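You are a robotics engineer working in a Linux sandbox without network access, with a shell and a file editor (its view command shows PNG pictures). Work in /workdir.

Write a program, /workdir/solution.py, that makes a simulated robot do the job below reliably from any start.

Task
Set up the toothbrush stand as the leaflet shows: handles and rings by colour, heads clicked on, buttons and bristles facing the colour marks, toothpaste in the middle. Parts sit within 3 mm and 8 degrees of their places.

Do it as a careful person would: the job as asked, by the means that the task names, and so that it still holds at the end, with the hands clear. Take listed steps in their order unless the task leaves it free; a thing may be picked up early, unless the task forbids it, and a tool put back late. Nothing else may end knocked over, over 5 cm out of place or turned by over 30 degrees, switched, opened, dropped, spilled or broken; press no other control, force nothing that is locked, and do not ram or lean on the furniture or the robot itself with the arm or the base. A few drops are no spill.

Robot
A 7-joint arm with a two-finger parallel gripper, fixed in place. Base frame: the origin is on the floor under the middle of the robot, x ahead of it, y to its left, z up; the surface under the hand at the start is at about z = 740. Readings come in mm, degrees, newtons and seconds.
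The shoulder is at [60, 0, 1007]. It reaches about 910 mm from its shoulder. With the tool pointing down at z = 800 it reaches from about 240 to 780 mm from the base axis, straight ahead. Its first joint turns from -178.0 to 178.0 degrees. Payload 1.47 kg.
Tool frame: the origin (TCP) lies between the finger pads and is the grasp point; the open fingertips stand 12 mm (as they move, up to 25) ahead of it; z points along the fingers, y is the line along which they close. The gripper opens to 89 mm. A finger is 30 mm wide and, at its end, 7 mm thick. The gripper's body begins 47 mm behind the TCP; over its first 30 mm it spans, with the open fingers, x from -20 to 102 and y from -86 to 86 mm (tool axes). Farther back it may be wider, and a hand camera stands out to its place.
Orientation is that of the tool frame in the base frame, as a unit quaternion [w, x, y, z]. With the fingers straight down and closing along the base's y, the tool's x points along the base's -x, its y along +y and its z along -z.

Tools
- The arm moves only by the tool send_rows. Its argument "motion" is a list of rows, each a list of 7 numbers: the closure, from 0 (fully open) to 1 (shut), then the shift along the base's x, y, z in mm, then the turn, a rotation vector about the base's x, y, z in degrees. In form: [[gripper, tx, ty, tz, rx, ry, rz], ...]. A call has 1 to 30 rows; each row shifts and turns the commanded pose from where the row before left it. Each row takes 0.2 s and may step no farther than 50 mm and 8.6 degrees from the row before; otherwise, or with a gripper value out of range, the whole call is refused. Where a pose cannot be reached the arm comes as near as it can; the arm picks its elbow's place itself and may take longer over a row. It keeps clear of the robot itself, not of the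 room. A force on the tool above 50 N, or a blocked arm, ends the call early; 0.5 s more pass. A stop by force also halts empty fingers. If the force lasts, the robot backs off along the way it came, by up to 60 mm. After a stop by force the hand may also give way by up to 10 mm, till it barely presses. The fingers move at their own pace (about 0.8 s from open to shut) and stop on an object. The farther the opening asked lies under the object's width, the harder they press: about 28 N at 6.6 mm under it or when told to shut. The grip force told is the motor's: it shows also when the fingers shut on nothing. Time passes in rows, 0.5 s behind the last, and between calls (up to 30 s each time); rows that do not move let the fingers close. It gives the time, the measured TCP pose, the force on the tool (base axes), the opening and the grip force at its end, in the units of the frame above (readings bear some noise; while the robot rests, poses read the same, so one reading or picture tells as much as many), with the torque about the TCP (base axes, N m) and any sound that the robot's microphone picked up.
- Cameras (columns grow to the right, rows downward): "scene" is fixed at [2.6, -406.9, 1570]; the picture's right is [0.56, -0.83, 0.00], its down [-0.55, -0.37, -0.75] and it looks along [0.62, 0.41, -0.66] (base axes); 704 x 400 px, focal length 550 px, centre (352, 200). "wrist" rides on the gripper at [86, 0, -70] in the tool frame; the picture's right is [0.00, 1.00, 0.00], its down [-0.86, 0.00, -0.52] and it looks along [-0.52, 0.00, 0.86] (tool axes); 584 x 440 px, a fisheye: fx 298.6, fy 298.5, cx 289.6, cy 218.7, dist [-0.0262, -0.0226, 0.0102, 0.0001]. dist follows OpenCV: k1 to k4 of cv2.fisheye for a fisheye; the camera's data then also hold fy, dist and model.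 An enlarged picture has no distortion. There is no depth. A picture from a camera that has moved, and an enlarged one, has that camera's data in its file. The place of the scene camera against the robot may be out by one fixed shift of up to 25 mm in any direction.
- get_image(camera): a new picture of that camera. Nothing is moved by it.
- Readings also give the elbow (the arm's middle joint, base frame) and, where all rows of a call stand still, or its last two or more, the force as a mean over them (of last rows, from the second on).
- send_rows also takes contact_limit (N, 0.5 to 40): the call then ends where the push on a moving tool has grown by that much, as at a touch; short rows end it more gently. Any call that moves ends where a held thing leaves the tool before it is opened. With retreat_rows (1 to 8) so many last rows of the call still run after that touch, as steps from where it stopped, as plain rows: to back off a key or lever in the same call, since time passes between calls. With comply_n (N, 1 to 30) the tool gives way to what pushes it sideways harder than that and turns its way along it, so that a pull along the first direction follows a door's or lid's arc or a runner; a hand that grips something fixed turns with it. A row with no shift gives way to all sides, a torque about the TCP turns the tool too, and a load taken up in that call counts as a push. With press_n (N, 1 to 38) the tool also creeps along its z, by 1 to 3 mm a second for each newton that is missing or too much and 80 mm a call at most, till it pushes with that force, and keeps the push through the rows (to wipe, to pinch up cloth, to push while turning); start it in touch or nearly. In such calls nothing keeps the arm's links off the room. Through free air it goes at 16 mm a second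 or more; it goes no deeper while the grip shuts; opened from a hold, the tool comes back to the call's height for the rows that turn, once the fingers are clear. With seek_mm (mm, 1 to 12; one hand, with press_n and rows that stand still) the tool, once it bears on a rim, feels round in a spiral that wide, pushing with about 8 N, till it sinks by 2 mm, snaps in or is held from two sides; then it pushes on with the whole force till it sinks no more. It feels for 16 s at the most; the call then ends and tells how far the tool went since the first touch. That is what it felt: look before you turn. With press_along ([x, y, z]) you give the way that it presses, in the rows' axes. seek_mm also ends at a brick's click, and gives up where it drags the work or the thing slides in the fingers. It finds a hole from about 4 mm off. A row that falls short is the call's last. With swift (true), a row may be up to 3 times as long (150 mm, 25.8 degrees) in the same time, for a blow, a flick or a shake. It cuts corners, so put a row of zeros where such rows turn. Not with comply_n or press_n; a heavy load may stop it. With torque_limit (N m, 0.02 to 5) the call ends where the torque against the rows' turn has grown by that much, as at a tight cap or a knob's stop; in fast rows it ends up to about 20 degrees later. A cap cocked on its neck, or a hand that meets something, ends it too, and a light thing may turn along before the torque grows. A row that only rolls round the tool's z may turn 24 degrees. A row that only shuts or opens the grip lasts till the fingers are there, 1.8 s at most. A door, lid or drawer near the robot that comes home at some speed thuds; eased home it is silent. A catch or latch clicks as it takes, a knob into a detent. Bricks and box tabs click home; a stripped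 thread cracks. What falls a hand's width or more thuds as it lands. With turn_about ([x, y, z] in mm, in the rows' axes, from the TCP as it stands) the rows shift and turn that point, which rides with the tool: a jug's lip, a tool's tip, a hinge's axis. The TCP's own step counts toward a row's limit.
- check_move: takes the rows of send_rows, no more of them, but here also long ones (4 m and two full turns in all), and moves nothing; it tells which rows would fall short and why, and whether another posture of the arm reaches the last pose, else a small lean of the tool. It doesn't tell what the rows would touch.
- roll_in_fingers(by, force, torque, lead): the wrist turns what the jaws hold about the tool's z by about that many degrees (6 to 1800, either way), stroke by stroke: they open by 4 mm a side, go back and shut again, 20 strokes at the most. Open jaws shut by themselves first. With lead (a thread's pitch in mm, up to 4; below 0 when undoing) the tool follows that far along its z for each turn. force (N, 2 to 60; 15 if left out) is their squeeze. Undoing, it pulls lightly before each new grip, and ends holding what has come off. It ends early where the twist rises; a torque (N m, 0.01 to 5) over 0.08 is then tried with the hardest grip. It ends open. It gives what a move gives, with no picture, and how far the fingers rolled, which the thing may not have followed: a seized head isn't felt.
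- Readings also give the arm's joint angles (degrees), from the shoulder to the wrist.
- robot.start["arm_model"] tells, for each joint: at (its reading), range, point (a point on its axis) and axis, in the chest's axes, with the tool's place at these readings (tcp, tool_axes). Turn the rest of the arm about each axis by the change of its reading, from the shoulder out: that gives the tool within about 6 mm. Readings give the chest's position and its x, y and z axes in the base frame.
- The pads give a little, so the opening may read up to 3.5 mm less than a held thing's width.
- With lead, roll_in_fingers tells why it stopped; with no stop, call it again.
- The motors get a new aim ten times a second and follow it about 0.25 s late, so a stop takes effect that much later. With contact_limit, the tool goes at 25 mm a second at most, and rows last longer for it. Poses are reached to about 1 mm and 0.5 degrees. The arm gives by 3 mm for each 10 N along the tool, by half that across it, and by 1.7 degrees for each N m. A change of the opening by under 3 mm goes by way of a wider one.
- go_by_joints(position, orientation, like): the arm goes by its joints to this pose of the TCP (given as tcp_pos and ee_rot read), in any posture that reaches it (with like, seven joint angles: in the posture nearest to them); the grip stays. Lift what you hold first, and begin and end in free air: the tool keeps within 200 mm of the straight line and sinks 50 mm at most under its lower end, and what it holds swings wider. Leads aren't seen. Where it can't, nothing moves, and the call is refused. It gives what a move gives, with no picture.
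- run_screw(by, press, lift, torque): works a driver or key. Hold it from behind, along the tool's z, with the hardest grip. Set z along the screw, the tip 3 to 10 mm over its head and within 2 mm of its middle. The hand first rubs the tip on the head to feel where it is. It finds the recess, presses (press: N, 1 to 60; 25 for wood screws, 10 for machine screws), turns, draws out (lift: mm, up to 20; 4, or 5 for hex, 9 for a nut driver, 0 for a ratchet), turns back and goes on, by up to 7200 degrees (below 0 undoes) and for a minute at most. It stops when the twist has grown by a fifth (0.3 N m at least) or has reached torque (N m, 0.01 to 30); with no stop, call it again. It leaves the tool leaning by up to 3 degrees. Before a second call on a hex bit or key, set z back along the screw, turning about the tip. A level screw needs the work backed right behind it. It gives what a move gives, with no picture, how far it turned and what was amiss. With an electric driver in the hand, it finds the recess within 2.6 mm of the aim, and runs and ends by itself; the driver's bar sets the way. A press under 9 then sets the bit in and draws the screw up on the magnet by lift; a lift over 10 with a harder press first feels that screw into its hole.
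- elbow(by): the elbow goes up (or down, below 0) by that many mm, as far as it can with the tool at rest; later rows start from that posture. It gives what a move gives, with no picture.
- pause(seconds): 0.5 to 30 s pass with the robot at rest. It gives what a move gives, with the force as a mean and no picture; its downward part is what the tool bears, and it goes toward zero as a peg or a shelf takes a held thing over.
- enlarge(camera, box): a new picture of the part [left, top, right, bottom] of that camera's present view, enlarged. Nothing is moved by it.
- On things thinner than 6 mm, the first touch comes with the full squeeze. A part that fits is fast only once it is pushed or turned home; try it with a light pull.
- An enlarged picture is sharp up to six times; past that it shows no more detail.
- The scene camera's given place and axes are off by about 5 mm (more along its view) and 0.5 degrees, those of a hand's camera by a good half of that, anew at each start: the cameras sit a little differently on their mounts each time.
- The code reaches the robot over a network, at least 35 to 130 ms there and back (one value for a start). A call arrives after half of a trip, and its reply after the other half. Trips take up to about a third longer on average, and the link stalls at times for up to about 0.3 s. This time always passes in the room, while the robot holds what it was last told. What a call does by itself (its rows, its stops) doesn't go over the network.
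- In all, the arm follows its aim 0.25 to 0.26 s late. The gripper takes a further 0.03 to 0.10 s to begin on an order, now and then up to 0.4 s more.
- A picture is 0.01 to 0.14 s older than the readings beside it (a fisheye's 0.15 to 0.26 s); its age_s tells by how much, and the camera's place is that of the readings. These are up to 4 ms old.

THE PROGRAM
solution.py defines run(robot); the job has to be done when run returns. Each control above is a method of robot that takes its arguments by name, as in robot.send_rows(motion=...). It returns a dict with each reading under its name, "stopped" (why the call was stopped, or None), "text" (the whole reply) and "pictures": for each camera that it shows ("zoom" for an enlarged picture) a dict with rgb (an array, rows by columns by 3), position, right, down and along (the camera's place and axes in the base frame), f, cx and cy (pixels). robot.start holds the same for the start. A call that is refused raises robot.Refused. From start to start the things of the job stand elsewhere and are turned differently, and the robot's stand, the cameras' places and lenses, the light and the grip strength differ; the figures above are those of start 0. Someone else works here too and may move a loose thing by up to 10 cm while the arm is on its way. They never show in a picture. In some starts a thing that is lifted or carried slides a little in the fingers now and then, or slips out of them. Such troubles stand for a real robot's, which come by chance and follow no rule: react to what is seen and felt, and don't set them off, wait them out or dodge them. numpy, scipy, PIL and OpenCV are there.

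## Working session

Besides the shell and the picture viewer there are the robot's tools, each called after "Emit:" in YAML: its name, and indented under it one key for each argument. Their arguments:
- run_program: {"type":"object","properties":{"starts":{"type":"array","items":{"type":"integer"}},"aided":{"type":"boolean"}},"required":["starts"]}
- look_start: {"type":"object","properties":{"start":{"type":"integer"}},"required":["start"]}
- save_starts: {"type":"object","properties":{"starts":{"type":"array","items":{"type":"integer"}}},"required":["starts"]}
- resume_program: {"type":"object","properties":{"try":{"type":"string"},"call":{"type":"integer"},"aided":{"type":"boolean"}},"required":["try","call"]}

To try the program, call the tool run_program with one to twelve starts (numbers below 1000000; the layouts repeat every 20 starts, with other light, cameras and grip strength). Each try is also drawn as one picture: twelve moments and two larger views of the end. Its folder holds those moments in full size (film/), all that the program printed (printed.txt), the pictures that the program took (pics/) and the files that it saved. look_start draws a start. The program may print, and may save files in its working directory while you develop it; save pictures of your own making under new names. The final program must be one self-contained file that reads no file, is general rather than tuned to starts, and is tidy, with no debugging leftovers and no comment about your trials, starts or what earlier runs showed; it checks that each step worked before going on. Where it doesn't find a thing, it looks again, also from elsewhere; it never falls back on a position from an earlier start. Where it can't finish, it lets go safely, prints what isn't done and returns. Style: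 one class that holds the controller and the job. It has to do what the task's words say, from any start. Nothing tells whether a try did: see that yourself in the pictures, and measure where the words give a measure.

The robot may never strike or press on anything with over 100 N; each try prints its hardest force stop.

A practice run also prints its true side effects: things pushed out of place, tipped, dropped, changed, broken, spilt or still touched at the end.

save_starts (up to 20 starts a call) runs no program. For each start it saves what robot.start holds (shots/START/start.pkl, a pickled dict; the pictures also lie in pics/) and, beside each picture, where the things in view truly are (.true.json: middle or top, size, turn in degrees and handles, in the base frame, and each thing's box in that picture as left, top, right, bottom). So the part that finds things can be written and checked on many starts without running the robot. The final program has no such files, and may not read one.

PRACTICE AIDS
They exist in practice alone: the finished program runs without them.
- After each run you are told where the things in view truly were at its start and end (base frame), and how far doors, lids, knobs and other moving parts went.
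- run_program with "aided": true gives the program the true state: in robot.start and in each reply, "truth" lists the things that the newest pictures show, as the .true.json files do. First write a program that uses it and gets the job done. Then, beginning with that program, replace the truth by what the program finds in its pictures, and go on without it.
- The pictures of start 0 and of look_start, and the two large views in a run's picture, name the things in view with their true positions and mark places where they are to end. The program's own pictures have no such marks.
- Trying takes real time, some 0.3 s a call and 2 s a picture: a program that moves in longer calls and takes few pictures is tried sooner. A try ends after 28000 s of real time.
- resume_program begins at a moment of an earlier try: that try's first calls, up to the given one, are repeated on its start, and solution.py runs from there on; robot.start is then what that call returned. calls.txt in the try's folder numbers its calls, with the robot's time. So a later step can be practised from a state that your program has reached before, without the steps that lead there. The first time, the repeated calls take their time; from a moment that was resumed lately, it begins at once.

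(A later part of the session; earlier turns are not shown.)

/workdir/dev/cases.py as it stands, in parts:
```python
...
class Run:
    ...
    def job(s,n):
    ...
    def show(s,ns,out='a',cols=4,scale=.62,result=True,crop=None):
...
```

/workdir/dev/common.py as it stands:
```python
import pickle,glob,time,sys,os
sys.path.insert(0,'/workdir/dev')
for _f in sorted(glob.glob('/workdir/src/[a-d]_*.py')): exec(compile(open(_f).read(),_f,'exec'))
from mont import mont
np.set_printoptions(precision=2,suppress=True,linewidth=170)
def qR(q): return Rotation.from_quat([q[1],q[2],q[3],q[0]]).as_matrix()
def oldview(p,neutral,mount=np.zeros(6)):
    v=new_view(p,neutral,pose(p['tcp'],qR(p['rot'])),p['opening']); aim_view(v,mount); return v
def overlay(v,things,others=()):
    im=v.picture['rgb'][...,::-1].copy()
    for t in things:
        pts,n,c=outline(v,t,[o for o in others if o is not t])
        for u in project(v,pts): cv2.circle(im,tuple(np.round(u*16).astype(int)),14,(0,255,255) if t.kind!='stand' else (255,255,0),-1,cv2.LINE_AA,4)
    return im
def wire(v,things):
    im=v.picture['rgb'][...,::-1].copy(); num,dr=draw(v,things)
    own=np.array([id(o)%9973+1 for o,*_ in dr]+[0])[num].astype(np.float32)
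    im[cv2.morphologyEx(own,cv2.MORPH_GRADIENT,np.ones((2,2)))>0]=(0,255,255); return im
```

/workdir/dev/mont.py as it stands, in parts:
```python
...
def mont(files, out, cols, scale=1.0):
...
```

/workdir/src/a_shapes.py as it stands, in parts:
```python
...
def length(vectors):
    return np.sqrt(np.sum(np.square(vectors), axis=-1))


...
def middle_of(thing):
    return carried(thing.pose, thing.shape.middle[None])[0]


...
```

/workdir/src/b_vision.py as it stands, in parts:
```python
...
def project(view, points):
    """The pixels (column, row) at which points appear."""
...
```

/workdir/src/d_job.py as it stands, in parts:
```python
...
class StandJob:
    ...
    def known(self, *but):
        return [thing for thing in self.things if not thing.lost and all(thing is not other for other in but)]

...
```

```bash
cd /workdir && for s in 14 13 4; do echo == $s; grep -B5 -A1 'fell short' runs/016_start$s/log.txt | cut -c1-200 | head -32; done
```

```text
== 14
H27 red handle ['0.53', '0.54', '0.49', '0.41', '0.40'] was err [ 0.1  1.3 -0.2] yaw 1 tilt 0/2 now err [ 1.5  0.4 -1.1] yaw 9 tilt 2/2
   .69 send_rows12 t158 r263 4 [836.0, 75.0, 925.6] F [-0.2, 0.4, -1.2] op 23.5 q [ 17  70 -24  24  -2  72  55] 
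   .70 send_rows2 t158 r264  [836.0, 75.0, 925.5] F [0.2, -0.4, 0.0] op 23.5 q [ 17  70 -24  24  -2  72  55] 
   .71 send_rows2 t160 r266  [835.5, 74.6, 923.7] F [0.0, -0.7, -0.8] op 23.5 q [ 17  70 -24  23  -1  72  56] 
   .72 send_rows4 t162 r267  [831.1, 73.1, 922.2] F [-1.1, -0.4, -1.0] op 23.5 q [ 19  60 -20  42  -6  62  56] 
PRINT Setback: the arm fell short of its aim.
   .73 send_rows18 t169 r278  [456.6, -27.5, 884.8] F [0.4, -0.3, -0.7] op 23.5 q [ 35 -10 -27 144 -45  48 108] 
--
   .248 send_rows2 t456 r541  [839.6, 63.0, 891.5] F [0.6, -0.1, 0.3] op 40.7 q [-13  64  18  45  30  59 -84] 
   .249 send_rows2 t457 r541  [839.6, 62.8, 890.8] F [0.4, 0.0, 0.2] op 40.7 q [-13  64  18  45  30  59 -84] 
   .250 send_rows1 t458 r542  [839.6, 62.9, 890.6] F [-0.1, 0.5, 0.1] op 22.4 q [-13  65  18  43  30  60 -83] 
   .251 send_rows10 t461 r545  [836.6, 62.2, 890.9] F [3.0, 0.1, 2.7] op 22.4 q [-13  78  35  21  10  72 -81] 
   .252 send_rows4 t462 r547  [832.9, 63.5, 891.2] F [6.3, 0.9, 0.2] op 22.4 q [-17  64  26  48  23  57 -86] 
PRINT Setback: the arm fell short of its aim.
   .253 send_rows1 t463 r548  [832.9, 63.5, 891.0] F [0.5, 0.5, 0.1] op 36.7 q [-17  64  26  48  23  57 -86] 
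== 13
   .436 send_rows19 t834 r1010 4 [725.2, 119.9, 950.4] F [0.1, 0.6, -0.9] op 13.2 q [ -18   55   31   52   19   82 -101] stopped in row 10: the force on the tool changed by as much as was asked; the c
   .437 send_rows21 t838 r1018 17 [725.4, 120.6, 940.3] F [-0.8, -0.2, 0.6] op 13.2 q [ -19   56   31   53   19   81 -101] stopped in row 18: the force on the tool changed by as much as was asked; the
   .438 send_rows1 t839 r1020  [724.9, 119.7, 940.4] F [-0.2, -0.3, 0.3] op 32.3 q [ -19   56   31   53   19   81 -101] 
   .439 send_rows11 t842 r1021  [730.7, 69.5, 990.6] F [-0.5, 0.1, 0.1] op 32.3 q [-16  66  33  25  15 100 -97] 
   .440 send_rows4 t843 r1022  [728.4, 77.0, 981.1] F [-0.1, 0.1, -0.2] op 32.3 q [-19  60  32  37  16  93 -99] 
PRINT Setback: the arm fell short of its aim.
   .441 send_rows5 t844 r1023  [728.1, 62.9, 994.2] F [0.3, -0.3, -0.9] op 32.3 q [-18  65  37  26  10 100 -96] 
   .442 send_rows6 t846 r1024  [722.0, 84.1, 971.0] F [-1.1, -0.1, 0.2] op 32.0 q [-24  58  42  47   9  88 -97] 
PRINT Setback: the arm fell short of its aim.
   .443 send_rows6 t848 r1026  [724.9, 55.4, 999.3] F [0.4, -0.5, -0.8] op 32.0 q [-16  69  43  17   4 104 -94] 
   .444 send_rows3 t849 r1027  [722.9, 61.0, 991.8] F [-0.2, 0.1, -0.2] op 32.0 q [-11  75  42   5   4 108 -94] 
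PRINT Setback: the arm fell short of its aim.
PLAN head to purple handle lean 30 cost 2.3 [708.7  60.6 911.5]
PLAN head to table lean 40 cost 10.8 [ 453.2 -275.3  740. ]
PLAN head to table lean 30 cost 10.2 [ 453.2 -275.3  740. ]
   .445 send_rows10 t854 r1033  [722.5, -19.0, 1008.6] F [-0.7, -0.2, -0.4] op 32.0 q [-16  77  43  -3   6 111 -91] 
   .446 send_rows25 t855 r1035  [733.6, 10.4, 1005.6] F [0.6, -0.4, -0.1] op 32.0 q [-23  67  44  24   6 100 -93] 
PRINT Setback: the arm fell short of its aim.
PLAN head to table lean 40 cost 11.0 [ 453.2 -275.3  740. ]
== 4
   .1049 elbow0 t1957 r2219  [18.6, 345.9, 960.7] F [-0.6, 0.1, 0.0] op 32.9 q [150 -10 -28 132 -39  85 136] 
M414 head  P332 f1552 FAIL q 0.01 0.38 moved [0. 0. 0.] [0. 0. 0.]  err [-327.4  363.2 -201.6] yaw 171 tilt 90/0
PRINT Setback: the head is nowhere to be seen.
   .1051 send_rows6 t1962 r2225  [2.1, 347.1, 979.3] F [0.3, -0.3, 0.2] op 32.9 q [171 -12 -46 128 -40  91 138] 
   .1052 send_rows5 t1963 r2226  [16.1, 346.3, 963.0] F [0.3, 0.2, -0.2] op 32.9 q [166 -12 -43 131 -41  88 138] 
PRINT Setback: the arm fell short of its aim.
   .1053 send_rows6 t1965 r2227  [-1.3, 346.0, 981.2] F [0.1, -0.6, -0.9] op 32.9 q [170 -11 -44 127 -39  91 138] 
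   .1054 send_rows5 t1966 r2228  [14.6, 346.0, 962.3] F [0.3, -0.3, -0.6] op 32.9 q [164 -11 -41 131 -40  87 138] 
PRINT Setback: the arm fell short of its aim.
   .1055 send_rows6 t1968 r2229  [-2.3, 345.7, 981.3] F [-0.5, -0.8, -0.4] op 32.9 q [170 -11 -44 127 -39  91 138] 
   .1056 send_rows5 t1970 r2230  [14.6, 346.0, 963.5] F [1.0, -1.2, -0.2] op 32.9 q [168 -12 -45 131 -41  88 139] 
PRINT Setback: the arm fell short of its aim.
END real 2230 cpu 465 calls 1056 pics 333 clock 1970
```

```bash
cd /workdir && cat > /tmp/v.py <<'EOF'
exec(open('/workdir/dev/cases.py').read())
R=Run('016_start14'); R.show([67,87,27],cols=3,scale=.8)
EOF
timeout 200 python /tmp/v.py
```

```text
(no output)
```

View /workdir/view/a.png

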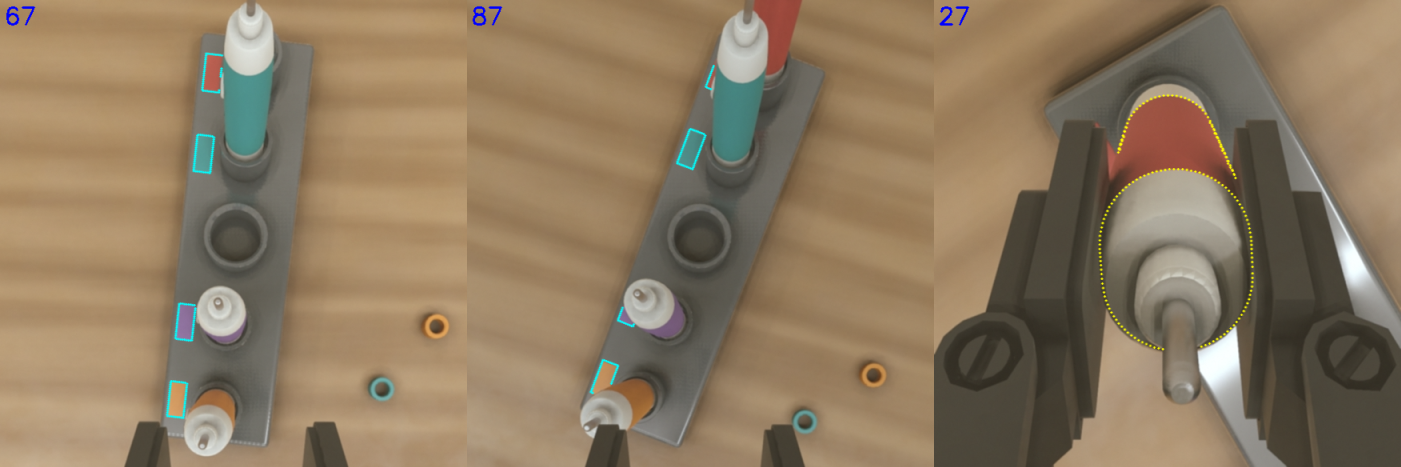

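```bash
cd /workdir && sed -n 30,89p dev/mock.py
```

```text
        return s.reply(stop)
    def pause(s,seconds): return s.reply()
    def go_by_joints(s,position,orientation,like):
        s.q=np.array(like); s.cmd=pose(position,qR(orientation)); return s.reply()
    def elbow(s,by):
        s.elbows+=1
        for _ in range(60):
            tools,points,axes=forward(s.ch,s.q[None]); J=np.concatenate([np.cross(axes[0],tools[0,:3,3]-points[0]),300*axes[0]],axis=1)
            n=np.linalg.svd(J.T)[2][-1]; z=forward(s.ch,np.array([s.q+3*n,s.q,s.q-3*n]))[1][:,3,2]; k=np.argmax(z)
            if k==1: break
            s.q=s.q+3*n*(1-k); s.track(s.cmd,True)
        return s.reply()
def truth_things(n):
    T={}
    for f in sorted(glob.glob(f'/workdir/shots/{n}/pics/*.true.json')):
        for t in json.load(open(f))['things']: T[(t['name'],tuple(t['centre']))]=t
    if n<10:
        for p in pickle.load(open(f'/workdir/runs/009_start{20+n}/log.pkl','rb')):
            for t in p['truth'] or []: T[(t['name'],tuple(t['centre']))]=t
    return list(T.values())
class Dry(StandJob):
    def wide_view(s): return None
    def close_view(s,*a,**k): return None
    def glance(s): return []
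    def measure(s,t,*a,**k): t.faced=True; return True
    def explore(s):
        T=truth_things(s.n); heads=list(s.heads); seen=set()
        for t in T:
            n=t['name']; c=n.split()[0]
            if n in seen and n!='brush head': continue
            seen.add(n)
            th=s.stand if 'stand' in n else s.paste if 'paste' in n else s.rack if 'rack' in n else s.leaflet if 'leaflet' in n else s.handles[c] if 'handle' in n else s.rings[c] if 'ring' in n else None
            P=pose([*t['centre'][:2],750 if n=='brush head' else 740],spin(t['yaw']))
            if n=='brush head':
                P=P@pose([0,2,0])
                if not heads or any(h.pose is not None and length(h.pose[:3,3]-P[:3,3])<9 for h in s.heads): continue
                th=heads.pop(); th.host=s.rack
            if th is None: continue
            if th is s.leaflet: P=P@pose([0,-96.5,0])
            th.pose,th.lost=P,False
        if s.rack.lost:
            s.rack.pose=pose([*np.mean([h.pose[:2,3] for h in s.heads if not h.lost],axis=0),740],s.heads[-1].pose[:3,:3]); s.rack.lost=False
        s.missing=[t.name for t in s.things if t.lost]
        for t in s.things:
            if t.lost and t.kind!='leaflet': t.pose,t.lost=pose([430+40*s.random.random(),s.random.uniform(-300,300),740]),False
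        s.stand.colour=COLOURS; s.neutral=None
        az,r,h,l=SURVEYS[0][0]; s.take_posture(pose(spin(az)@[r,0,740+h]+[60,0,0],leaning(az,l))); s.log=[]; s.drifts=[]; s.low=[]
    def plan_for(s,part,place):
        p=StandJob.plan_for(s,part,place); s.robot.width=WIDTH[part.kind]; s.robot.floor=p.goal[2,3]
        s.log.append('%s%s%d:%.1f'%(part.kind[0].upper() if part.kind=='head' else part.kind[0],'' if p.host else '*',round(180-tilt_of(p.grasp)),p.cost)); return p
    def travel(s,t):
        StandJob.travel(s,t); s.drifts.append(s.drift())
    def route(s,t):
        r=StandJob.route(s,t); s.low.append(r[1].min()); return r
if __name__=='__main__':
  for n in map(int,sys.argv[1:]):
    t=time.time(); r=Mock(n); j=r.job=Dry(r); j.n=n
    try: j.work()
    except RuntimeError as e: print('CRASH',e)
    print(n,'%.0fs'%(time.time()-t),'miss',j.missing,'calls',r.calls,'rows',r.rows,'elb',r.elbows,'drift',np.sort(j.drifts)[-3:].round().astype(int),'gap',np.sort(j.low)[:2].round().astype(int),*j.log,flush=True)
```

```bash
cd /workdir && for s in 11 13 4; do echo == $s; grep -v '^   \.' runs/016_start$s/log.txt | grep -v '^G' | tac | sed '/head slipped/q' | tac | head -24 | cut -c1-170; done
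```

```text
== 11
PRINT Setback: the head slipped out of the fingers.
M247 purple handle on stand P126 f1194 ok q 0.90 0.66 moved [ 0.1 -0.9 -0. ] [-0.4  0.   1.4] faced err [ 1.5  0.6 -0.3] yaw 4 tilt 0/0
M249 purple handle on stand P127 f1130 ok q 0.87 0.54 moved [ 0.9 -0.1  0. ] [ 0.3 -0.1  0.1] faced err [ 2.3  0.1 -0.2] yaw 4 tilt 0/0
M250 head on handle P127 f1130 FAIL q 0.02 -0.63 moved [0. 0. 0.] [0. 0. 0.]  err [ -3.8 -61.1   6.2] yaw 3 tilt 0/0
S251 head  0.50 [1008.9  -28.7  747.9] err [ 250.5   30.5 -197.1] yaw 78 tilt 89/0
M253 head  P130 f1505 ok q 0.05 0.53 moved [ 5.6  4.  -0.7] [ -41.2 -146.5    2.2]  err [ 258.6   33.7 -201.5] yaw -104 tilt 90/0
M255 head  P131 f1519 ok q 0.17 0.63 moved [-2.6 -5.3 -0.3] [-0.9 -3.2 20. ]  err [ 268.5   27.5 -201.4] yaw -83 tilt 89/0
M257 head  P132 f1601 ok q 0.30 0.33 moved [-0.1 -0.3 -1.5] [-1.  -8.9  4.6]  err [ 271.3   27.6 -201.4] yaw -77 tilt 87/0
M259 head  P133 f1637 ok q 0.04 0.61 moved [ 3.2 -1.4  1.5] [  3.2   5.6 -35.5]  err [ 252.9   29.  -201.4] yaw -114 tilt 90/0
S260 head  0.77 [ 469.2 -258.7  747.1] err [-0.2  1.4 -0.7] yaw 2 tilt 88/90
M262 head  P146 f1467 ok q 0.85 0.58 moved [-0.3  0.8 -0.8] [-63.3 -41.7   3.5] faced err [ 1.2 -0.3 -0.5] yaw 174 tilt 90/90
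M264 head  P147 f1534 ok q 0.79 0.60 moved [-0.1  0.1  0.7] [ 3.2  0.7 -0. ] faced err [ 1.1 -0.2 -0.6] yaw -18 tilt 91/90
PLAN head to table lean 60 cost 8.5 [ 475.7 -240.   740. ]
M266 head  P149 f1220 ok q 0.83 0.54 moved [-1.1 -0.7  0.3] [-0.1  0.6 -0.1] faced err [-0.  -0.8  0. ] yaw -6 tilt 91/90
H268 head ['0.60', '0.61'] was err [0.2 0.5 0.7] yaw 2 tilt 0/0 now err [ 0.6 -0.1 -1.2] yaw 1 tilt 2/0
M271 head  P151 f1823 ok q 0.82 0.26 moved [ 1.2 -0.4 -0. ] [ 0.  -0.  -1.6] faced err [ 0.5 -0.1 -0.3] yaw -1 tilt 0/0
M273 head  P153 f1821 ok q 0.82 0.23 moved [ 0.2 -0.1 -0. ] [-0.  0.  0.] faced err [ 0.7 -0.2 -0.3] yaw -1 tilt 0/0
PLAN head to purple handle lean 30 cost 1.6 [755.3 101.  911.5]
M275 head  P154 f1728 ok q 0.83 0.16 moved [-0.1  0.3 -0. ] [-0.   0.   0.2] faced err [ 0.6  0.1 -0.3] yaw -0 tilt 0/0
H277 head ['0.62', '0.63'] was err [ 0.1  0.6 -0.4] yaw -1 tilt 0/0 now err [ 0.4 -0.5 -1.4] yaw 0 tilt 1/0 host q0.66 err [ 1.8  0.7 -0.3] yaw 4 tilt 0/0
H281 head ['0.62', '0.60'] was err [ 0.7 -1.4 -1.6] yaw 0 tilt 0/1 now err [ 0.9 -1.6 -2. ] yaw 1 tilt 1/1 host q0.69 err [ 1.7  0.6 -0.3] yaw 4 tilt 0/0
M285 purple handle on stand P157 f1823 ok q 0.58 0.00 moved [ 1.1 -0.6 -0. ] [-0.2 -0.1  0. ] faced err [ 1.7  0.3 -0.3] yaw 5 tilt 0/0
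M286 head on handle P157 f1823 ok q 0.83 0.20 moved [ 0.  0. -0.] [ 0.1  0.5 -1.5] faced err [0.9 0.4 0.1] yaw -0 tilt 0/0
FIT purple head [0.1 0.  0.1 3.1]
== 13
PRINT Setback: the head slipped out of the fingers.
PLAN head to table lean 40 cost 10.1 [ 453.2 -275.3  740. ]
M220 head on rack P104 f1823 ok q 0.76 0.57 moved [0.1 0.  0. ] [-0.  -0.   0.5] faced err [ 0.5 -0.6 -0.3] yaw 0 tilt 0/0
PLAN head to table lean 40 cost 10.1 [ 453.2 -275.3  740. ]
M222 head on rack P106 f1609 ok q 0.82 0.38 moved [ 0.  0. -0.] [-0.2  0.  -0.3] faced err [ 0.6 -0.5 -0.3] yaw 0 tilt 0/0
H224 head ['0.74', '0.78'] was err [-0.2  0.5 -1. ] yaw -6 tilt 0/1 now err [ 0.3 -0.2 -1.5] yaw -0 tilt 1/1
M227 head  P108 f1823 ok q 0.78 0.26 moved [ 0.1  0.5 -0. ] [ 0.  -0.  -0.8] faced err [ 0.1 -0.9 -0.3] yaw -1 tilt 0/0
PLAN head to red handle lean 20 cost 1.2 [ 663.7 -127.4  911.5]
M229 head  P110 f1732 ok q 0.87 0.18 moved [ 0.6 -0.  -0. ] [ 0.  -0.   0.2] faced err [ 0.7 -0.9 -0.3] yaw -1 tilt 0/0
H231 head ['0.48', '0.00', '0.00', '0.00', '0.49'] was err [ 0.2  0.3 -2.9] yaw 1 tilt 0/0 now err [ 0.1 -0.5 -1. ] yaw 0 tilt 0/0 host q0.87 err [ 1.5 -0.7 -0.2] yaw -0 
H238 head ['0.49', '0.48', '0.00', '0.00', '0.49'] was err [ 0.  -0.8 -0.5] yaw 0 tilt 0/0 now err [ 0.  -0.9 -0.9] yaw -0 tilt 0/0 host q0.88 err [ 1.6 -0.7 -0.2] yaw -0
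M245 red handle on stand P113 f1823 ok q 0.80 0.00 moved [-1.5 -0.9 -0. ] [-0.1  0.4  0. ] faced err [ 0.7 -1.5 -0.3] yaw -0 tilt 0/0
M246 head on handle P113 f1823 ok q 0.86 0.21 moved [-0.   0.1 -0.1] [-0.2 -0.8  0.6] faced err [ 0.6 -1.3  0.1] yaw 1 tilt 1/1
FIT red head [0.1 0.1 0.7 2.7]
M248 orange handle on stand P114 f1182 ok q 0.91 0.67 moved [1.  0.5 0.1] [ 0.1 -0.1 -0.4] faced err [ 1.2 -1.  -0.2] yaw -1 tilt 0/0
M250 orange handle on stand P115 f1823 ok q 0.76 0.00 moved [-0.5 -0.8 -0. ] [-0.2  0.2 -0.1] faced err [ 1.  -1.5 -0.3] yaw -1 tilt 0/0
M251 head on handle P115 f1823 ok q 0.83 0.13 moved [-0.1  0.  -0. ] [-0.4 -0.3  0.9] faced err [ 0.9 -0.2  0.1] yaw 1 tilt 1/1
FIT orange head [0.1 0.  0.6 2.3]
M253 purple handle on stand P116 f1549 ok q 0.89 0.64 moved [-0.1 -0.1  0. ] [ 0.   0.  -0.1] faced err [ 0.5 -0.7 -0.2] yaw 1 tilt 0/0
PLAN head to purple handle lean 20 cost 2.0 [708.6  60.4 911.5]
M255 head on rack P117 f1823 ok q 0.74 0.53 moved [ 1.4 -0.6  0. ] [-0.  -0.   0.9] faced err [ 1.1 -1.2 -0.3] yaw 1 tilt 0/0
PLAN head to purple handle lean 20 cost 2.0 [708.6  60.4 911.5]
M257 head on rack P119 f1728 ok q 0.83 0.31 moved [-1.1 -0.  -0.1] [-0.  -0.1 -0.2] faced err [-0.1 -1.2 -0.3] yaw 1 tilt 0/0
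H259 head ['0.43', '0.00', '0.00', '0.00', '0.44'] was err [ 1.8 -0.3 -0.2] yaw 2 tilt 0/1 now err [ 0.1  0.3 -1.1] yaw -1 tilt 1/1 host q0.84 err [ 0.9 -0.6 -0.2] yaw 1 
== 4
PRINT Setback: the head slipped out of the fingers.
PLAN head to purple handle lean 40 cost 2.0 [713.9 -74.7 911.5]
PLAN head to purple handle lean 40 cost 3.7 [713.9 -74.7 911.5]
PLAN head to purple handle lean 40 cost 3.5 [713.9 -74.7 911.5]
M174 head on rack P115 f1823 ok q 0.79 0.59 moved [0.4 0.  0. ] [-0.   0.   0.1] faced err [ 0.7  0.6 -0.3] yaw 0 tilt 0/0
PLAN head to purple handle lean 30 cost 1.9 [713.9 -74.7 911.5]
M176 head on rack P117 f1746 ok q 0.83 0.29 moved [ 0.7 -0.3 -0. ] [ 0.  -0.  -0.1] faced err [ 1.4  0.3 -0.3] yaw 0 tilt 0/0
H178 head ['0.65', '0.65'] was err [-0.1  0.7 -0.4] yaw 8 tilt 0/0 now err [ 0.4  0.5 -0.6] yaw 1 tilt 1/0 host q0.77 err [ 0.6 -0.9 -0.3] yaw 1 tilt 0/0
H182 head ['0.66', '0.66'] was err [ 0.2  0.6 -1.2] yaw 0 tilt 0/1 now err [ 0.1  0.8 -1.1] yaw -0 tilt 0/1 host q0.75 err [ 0.1  0.  -0.3] yaw 1 tilt 0/0
M186 purple handle on stand P120 f1344 ok q 0.89 0.70 moved [-0.2  0.4  0. ] [-0.  -0.1 -0.2] faced err [-0.2 -0.5 -0.3] yaw 1 tilt 0/0
M187 head on handle P120 f1344 ok q 0.78 0.56 moved [0.  0.1 0.2] [ 0.2  0.6 -0.2] faced err [0.7 0.4 0.3] yaw 0 tilt 0/1
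FIT purple head [0.1 0.2 0.3 0.4]
PLAN head to teal handle lean 30 cost 2.2 [589.5 -33.2 911.5]
PLAN head to teal handle lean 40 cost 3.1 [589.5 -33.2 911.5]
M189 head on rack P121 f1823 ok q 0.79 0.56 moved [ 1.3 -0.9  0. ] [-0. -0.  0.] faced err [ 0.4  0.9 -0.2] yaw 0 tilt 0/0
PLAN head to teal handle lean 40 cost 2.3 [589.5 -33.2 911.5]
M191 head on rack P123 f1500 ok q 0.81 0.40 moved [-0.2 -0.5 -0.1] [ 0.   0.1 -0.2] faced err [ 0.3  0.3 -0.3] yaw 0 tilt 0/0
H193 head ['0.80', '0.80'] was err [-0.4 -0.5 -1.2] yaw -2 tilt 0/1 now err [ 0.5  0.3 -2.3] yaw -0 tilt 1/1 host q0.87 err [ 0.7 -0.1 -0.3] yaw -1 tilt 0/0
H197 head ['0.80', '0.80'] was err [ 1.1  0.9 -1.6] yaw -0 tilt 0/0 now err [ 0.8  1.3 -1.5] yaw -0 tilt 0/0 host q0.78 err [ 0.5 -0.1 -0.3] yaw -1 tilt 0/0
M201 teal handle on stand P126 f1336 ok q 0.87 0.69 moved [-1.4  0.   0. ] [ 0.1 -0.   0.1] faced err [ 0.1 -0.2 -0.2] yaw -1 tilt 0/0
M202 head on handle P126 f1336 ok q 0.78 0.52 moved [0.1 0.1 0.3] [-0.1  0.1 -0.3] faced err [-0.2 -0.   0.5] yaw -0 tilt 0/0
FIT teal head [0.2 0.3 0.3 3.6]
PLAN head to red handle lean 30 cost 1.7 [530.1 -14.5 911.5]
M204 head on rack P127 f1821 ok q 0.78 0.55 moved [ 0.6 -0.6  0. ] [ 0. -0.  0.] faced err [ 0.8  1.  -0.3] yaw 0 tilt 0/0
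```

```bash
cd /workdir && for s in 11 13 4; do echo == $s; grep -E '^(S[0-9]+ head|M[0-9]+ head  P)' runs/016_start$s/log.txt | awk '/^S/{printf "\n%s %s %s %s %s %s |", $1,$3,$4,$5,$6,$7} /^M/{printf " %s:%s,%s,%s",$1,$5,$7,$8}' | head -32 | cut -c1-150; echo; done
```

```text
== 11
 M158:ok,0.82,0.26 M160:ok,0.82,0.34 M162:ok,0.78,0.17 M194:ok,0.82,0.36 M196:ok,0.83,0.37 M198:ok,0.76,0.14 M207:ok,0.77,0.17 M209:ok,0.76,0.13 M243:
S251 0.50 [1008.9 -28.7 747.9] err | M253:ok,0.05,0.53 M255:ok,0.17,0.63 M257:ok,0.30,0.33 M259:ok,0.04,0.61
S260 0.77 [ 469.2 -258.7 747.1] | M262:ok,0.85,0.58 M264:ok,0.79,0.60 M266:ok,0.83,0.54 M271:ok,0.82,0.26 M273:ok,0.82,0.23 M275:ok,0.83,0.16
S289 0.59 [862.7 -2.9 747. ] | M291:FAIL,0.14,0.28
S292 0.61 [ 571.3 -202.6 746.8] | M294:ok,0.86,0.56 M296:ok,0.80,0.61 M298:ok,0.78,0.61 M300:ok,0.79,0.72
S301 0.52 [920.7 -35.5 748.6] err | M303:ok,0.31,0.51 M305:ok,0.32,0.51 M307:FAIL,0.15,0.35
S308 0.66 [568.5 704.2 746.4] err | M310:FAIL,0.20,0.31
S311 0.64 [ 634. -701.5 747. | M313:ok,0.02,0.50 M315:ok,0.01,0.53 M317:ok,0.10,0.52 M319:FAIL,0.15,0.19
S320 0.66 [500.4 704. 746.9] err | M322:ok,0.24,0.61 M324:ok,0.14,0.53 M326:FAIL,0.15,0.21
S327 0.46 [985. -50. 746.4] err |
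S328 propped 0.49 [710.8 -93.9 765.5] | M330:FAIL,0.05,0.28
S331 0.49 [1012. -33.5 746.9] err |
S332 propped 0.56 [717.6 -23.7 812.5] | M334:ok,0.25,0.66 M336:ok,0.25,0.70 M338:ok,0.22,0.74 M340:ok,0.17,0.79
S341 0.43 [ 598.2 -700.7 746.9] |
S342 propped 0.47 [717.6 53.8 778.9] | M344:ok,0.25,0.49 M346:FAIL,0.15,0.37
S349 0.49 [983.3 -30.7 745.6] err | M351:FAIL,0.09,0.40
S352 0.59 [ 538. -266.7 747.4] | M354:FAIL,0.19,0.34
S355 0.64 [447.9 701.8 746.9] err | M357:ok,0.23,0.63 M359:ok,0.12,0.54 M361:FAIL,0.13,0.20
S362 0.55 [ 490.3 -698.2 747.2] | M364:FAIL,0.24,0.23
S365 0.54 [643.3 724.8 746.9] err | M367:ok,0.01,0.52 M369:ok,0.00,0.50 M371:ok,0.00,0.54 M373:ok,0.00,0.51
S374 0.56 [613.9 703.2 747.1] err | M376:ok,0.04,0.53 M378:ok,0.23,0.46 M380:FAIL,0.14,0.24
S381 0.60 [ 462.5 -702.2 747.3] | M383:FAIL,0.03,0.27
S384 0.65 [969.7 -37.6 747.2] err | M386:ok,0.25,0.62 M388:ok,0.28,0.32 M390:ok,0.26,0.26 M392:ok,0.26,0.24
S393 0.57 [ 566.2 -697.7 747.1] | M395:ok,0.01,0.51 M397:ok,0.01,0.53 M399:ok,0.03,0.49 M401:FAIL,0.03,0.43
S404 0.60 [962.7 -33. 750. ] | M406:ok,0.03,0.49 M408:ok,0.07,0.51 M410:ok,0.08,0.59 M412:ok,0.15,0.47
S413 0.58 [ 538.8 -266.5 747.6] | M415:FAIL,0.19,0.21
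S416 0.51 [867.2 -47.8 746.5] err | M418:FAIL,0.31,-0.01
S419 0.54 [563.4 703.8 745.5] err | M421:FAIL,0.23,0.34
S422 0.59 [ 572.2 -202.5 744.9] | M424:ok,0.81,0.62 M426:ok,0.81,0.67 M428:ok,0.78,0.67 M430:ok,0.78,0.70
S431 0.61 [912.9 -42.7 747.4] err | M433:ok,0.08,0.56 M435:ok,0.05,0.51 M437:ok,0.05,0.53 M439:ok,0.08,0.60
S440 0.56 [ 616.2 -697.4 747.3] | M442:ok,0.19,0.49 M444:ok,0.19,0.61 M446:ok,0.14,0.53 M448:FAIL,0.15,0.23
S449 0.43 [591.1 699.2 747.6] err |

== 13
 M227:ok,0.78,0.26 M229:ok,0.87,0.18
S277 0.58 [ 853.8 -145.9 740. | M279:FAIL,0.08,0.19
S280 0.50 [ 991.1 -116.1 747.4] | M282:FAIL,0.09,0.39
S283 0.61 [ 544.9 -698.5 747.3] | M285:ok,0.25,0.47 M287:ok,0.18,0.52 M289:FAIL,0.18,0.15
S290 0.58 [641.4 696.4 747.2] err | M292:ok,0.01,0.53 M294:ok,0.00,0.53 M296:ok,0.00,0.50 M298:ok,0.00,0.53
S299 0.50 [ 505.9 -493.6 747.1] | M301:FAIL,0.21,0.16
S302 0.59 [ 600.8 -698.2 746.7] | M304:ok,0.02,0.51 M306:ok,0.02,0.58 M308:ok,0.02,0.56 M310:ok,0.02,0.55
S311 0.58 [ 640.9 -702.7 747.1] | M313:ok,0.26,0.21 M315:FAIL,0.05,0.33
S316 0.59 [484.3 699.4 747.2] err | M318:FAIL,0.24,0.36
S319 0.55 [607.5 699.1 747.6] err | M321:ok,0.01,0.50 M323:ok,0.01,0.55 M325:ok,0.00,0.55 M327:ok,0.00,0.49
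S330 0.56 [ 845.3 -147.8 740. | M332:FAIL,0.18,-0.11
S333 0.47 [1003.4 -116.6 747.6] err |
S334 propped -1.00 False ?  | M336:ok,0.04,0.54 M338:ok,0.04,0.52 M340:ok,0.03,0.55 M342:ok,0.28,0.63
S343 0.66 [ 567.8 -457.6 747.1] | M345:ok,0.95,0.50 M347:ok,0.86,0.60 M349:ok,0.81,0.54 M351:ok,0.78,0.57
S352 0.66 [490.5 701.3 747.5] err | M354:ok,0.26,0.44 M356:ok,0.07,0.47 M358:ok,0.14,0.46 M360:ok,0.17,0.59
S361 0.56 [469.3 700.3 747.1] err | M363:FAIL,0.25,0.43
S364 0.58 [ 581.2 -697.9 746.8] | M366:ok,0.02,0.50 M368:ok,0.05,0.54 M370:ok,0.09,0.49 M372:ok,0.04,0.46
S373 0.47 [614.3 696.6 747.2] err |
S374 propped 0.27 [689.7 151.7 769.1] | M376:ok,0.05,0.46 M378:ok,0.00,0.53 M380:ok,0.00,0.51 M382:ok,0.00,0.52
S383 0.41 [ 608.9 -718.5 747.4] |
S384 propped 0.21 [697.4 95.1 764. | M386:FAIL,0.02,0.40
S387 0.55 [ 636.7 -702.8 747.5] | M389:FAIL,0.24,0.22
S392 0.57 [ 848.7 -147.4 740. | M394:FAIL,0.16,0.28
S395 0.68 [ 567.3 -457.5 747.2] | M397:ok,0.95,0.51 M399:ok,0.87,0.59 M401:ok,0.82,0.53 M403:ok,0.83,0.57
S404 0.62 [571.2 701.1 746.7] err | M406:FAIL,0.20,0.41
S407 0.56 [587.5 697.1 748. ] | M409:ok,0.00,0.52 M411:ok,0.00,0.52 M413:ok,0.00,0.49 M415:ok,0.00,0.50
S416 0.61 [541.4 699.5 747.8] err | M418:ok,0.25,0.42 M420:ok,0.13,0.46 M422:ok,0.16,0.45 M424:ok,0.15,0.46
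S425 0.53 [608.5 701.5 747.1] err | M427:ok,0.24,0.45 M429:ok,0.21,0.48 M431:FAIL,0.17,0.26
S432 0.54 [508.5 701.7 747.1] err | M434:ok,0.25,0.43 M436:FAIL,0.11,0.34
S437 0.59 [ 607.7 -696.4 747.6] | M439:ok,0.02,0.47 M441:ok,0.02,0.52 M443:ok,0.02,0.53 M445:ok,0.02,0.56
S446 0.31 [396. 529.2 747.3] err |
S447 propped 0.22 [662.3 116.3 785.2] | M449:FAIL,0.00,-0.77

== 4

S225 0.57 [ 958.2 -234.1 746.5] | M227:ok,0.27,0.64 M229:ok,0.27,0.65 M231:ok,0.23,0.71 M233:ok,0.12,0.65
S234 0.69 [ 797.6 -241.6 740. | M236:FAIL,0.17,0.32
S237 0.64 [394.4 599.7 747.2] err | M239:ok,0.24,0.63 M241:FAIL,0.09,0.20
S242 0.71 [ 603. -801.4 747.3] | M244:ok,0.24,0.56 M246:ok,0.22,0.53 M248:FAIL,0.16,0.28
S249 0.73 [326.8 602.5 748. ] | M251:ok,0.03,0.51 M253:ok,0.15,0.53 M255:ok,0.11,0.51 M257:FAIL,0.13,0.18
S258 0.77 [ 947. -239.8 747.7] | M260:FAIL,0.00,0.00
S261 0.58 [637.1 607.3 747.2] err | M263:FAIL,0.22,0.30
S264 0.55 [611.4 598.4 747.5] err | M266:FAIL,0.02,0.42
S267 0.80 [ 921.9 -239. 747.2] | M269:FAIL,0.20,0.40
S272 0.54 [ 954.2 -223.5 747.2] | M274:ok,0.25,0.47 M276:ok,0.25,0.45 M278:FAIL,0.05,0.16
S279 0.63 [360.7 600. 747.3] err | M281:ok,0.26,0.63 M283:ok,0.19,0.62 M285:FAIL,0.15,0.19
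S286 0.51 [ 573.8 -247.4 747.6] | M288:ok,0.87,0.61 M290:ok,0.77,0.64 M292:ok,0.79,0.75 M294:ok,0.80,0.75
S295 0.61 [343.1 629.2 746.8] err | M297:ok,0.03,0.49 M299:ok,0.02,0.52 M301:FAIL,0.02,0.41
S302 0.64 [329.9 598.2 748.5] err | M304:ok,0.10,0.51 M306:ok,0.11,0.58 M308:FAIL,0.11,0.16
S309 0.56 [675.9 603. 747.2] err | M311:ok,0.02,0.51 M313:FAIL,0.14,0.36
S314 0.64 [ 935.9 -239.2 747.2] | M316:FAIL,0.19,0.20
S317 0.65 [565.5 605.3 747.1] err | M319:FAIL,0.04,0.38
S320 0.77 [ 897.9 -237.5 747.4] | M322:FAIL,0.14,0.30
S325 0.44 [ 876.2 -227.2 748. | M327:ok,0.38,0.40 M329:ok,0.34,0.43 M331:FAIL,0.17,0.42
S332 0.55 [ 797.9 -242.1 740. | M334:ok,0.15,0.70 M336:FAIL,0.22,0.40
S337 0.56 [365.2 604. 747.2] err | M339:ok,0.25,0.60 M341:ok,0.04,0.57 M343:FAIL,0.11,0.10
S344 0.67 [434.2 603. 748.4] err | M346:FAIL,0.24,0.31
S347 0.57 [216.5 526.2 747.3] err | M349:FAIL,0.23,0.43
S350 0.48 [673.7 601.7 747.1] err |
S351 propped 0.25 [466.8 -29.9 752.1] | M353:ok,0.06,0.49 M355:FAIL,0.02,0.44
S356 0.65 [ 942.6 -239. 746.5] | M358:FAIL,0.00,0.00
S359 0.67 [ 954.7 -239.2 749. | M361:FAIL,0.00,0.00
S362 0.54 [614.5 597.8 747.1] err | M364:ok,0.01,0.47 M366:ok,0.01,0.48 M368:FAIL,0.00,0.44
S371 0.54 [ 946.6 -225. 747.3] | M373:FAIL,0.08,0.43
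S374 0.60 [391.4 605.3 746.6] err | M376:ok,0.25,0.56 M378:ok,0.14,0.60 M380:FAIL,0.07,0.41
S381 0.58 [430.8 602.4 747.2] err | M383:FAIL,0.25,0.43
```

```bash
cd /workdir && cat > /tmp/v.py <<'EOF'
exec(open('/workdir/dev/cases.py').read())
ims=[]
for run,ns in (('016_start11',(294,296,298,300)),('016_start13',(345,347,349,351)),('016_start4',(288,290,292,294))):
    R=Run(run)
    for n in ns:
        j,t,V,c=R.job(n); t.pose=c['result']; v=V[-1]
        im=overlay(v,[t],j.known(t))
        u=project(v,middle_of(t)[None])[0]; h=44*v.picture['f']/length(middle_of(t)-v.origin)
        ims.append(cv2.resize(cv2.getRectSubPix(im,(int(2*h),int(2*h)),tuple(u)),(380,380),interpolation=cv2.INTER_CUBIC))
mont(ims,'/workdir/view/a.png',4,1)
EOF
timeout 200 python /tmp/v.py
```

```text
(no output)
```

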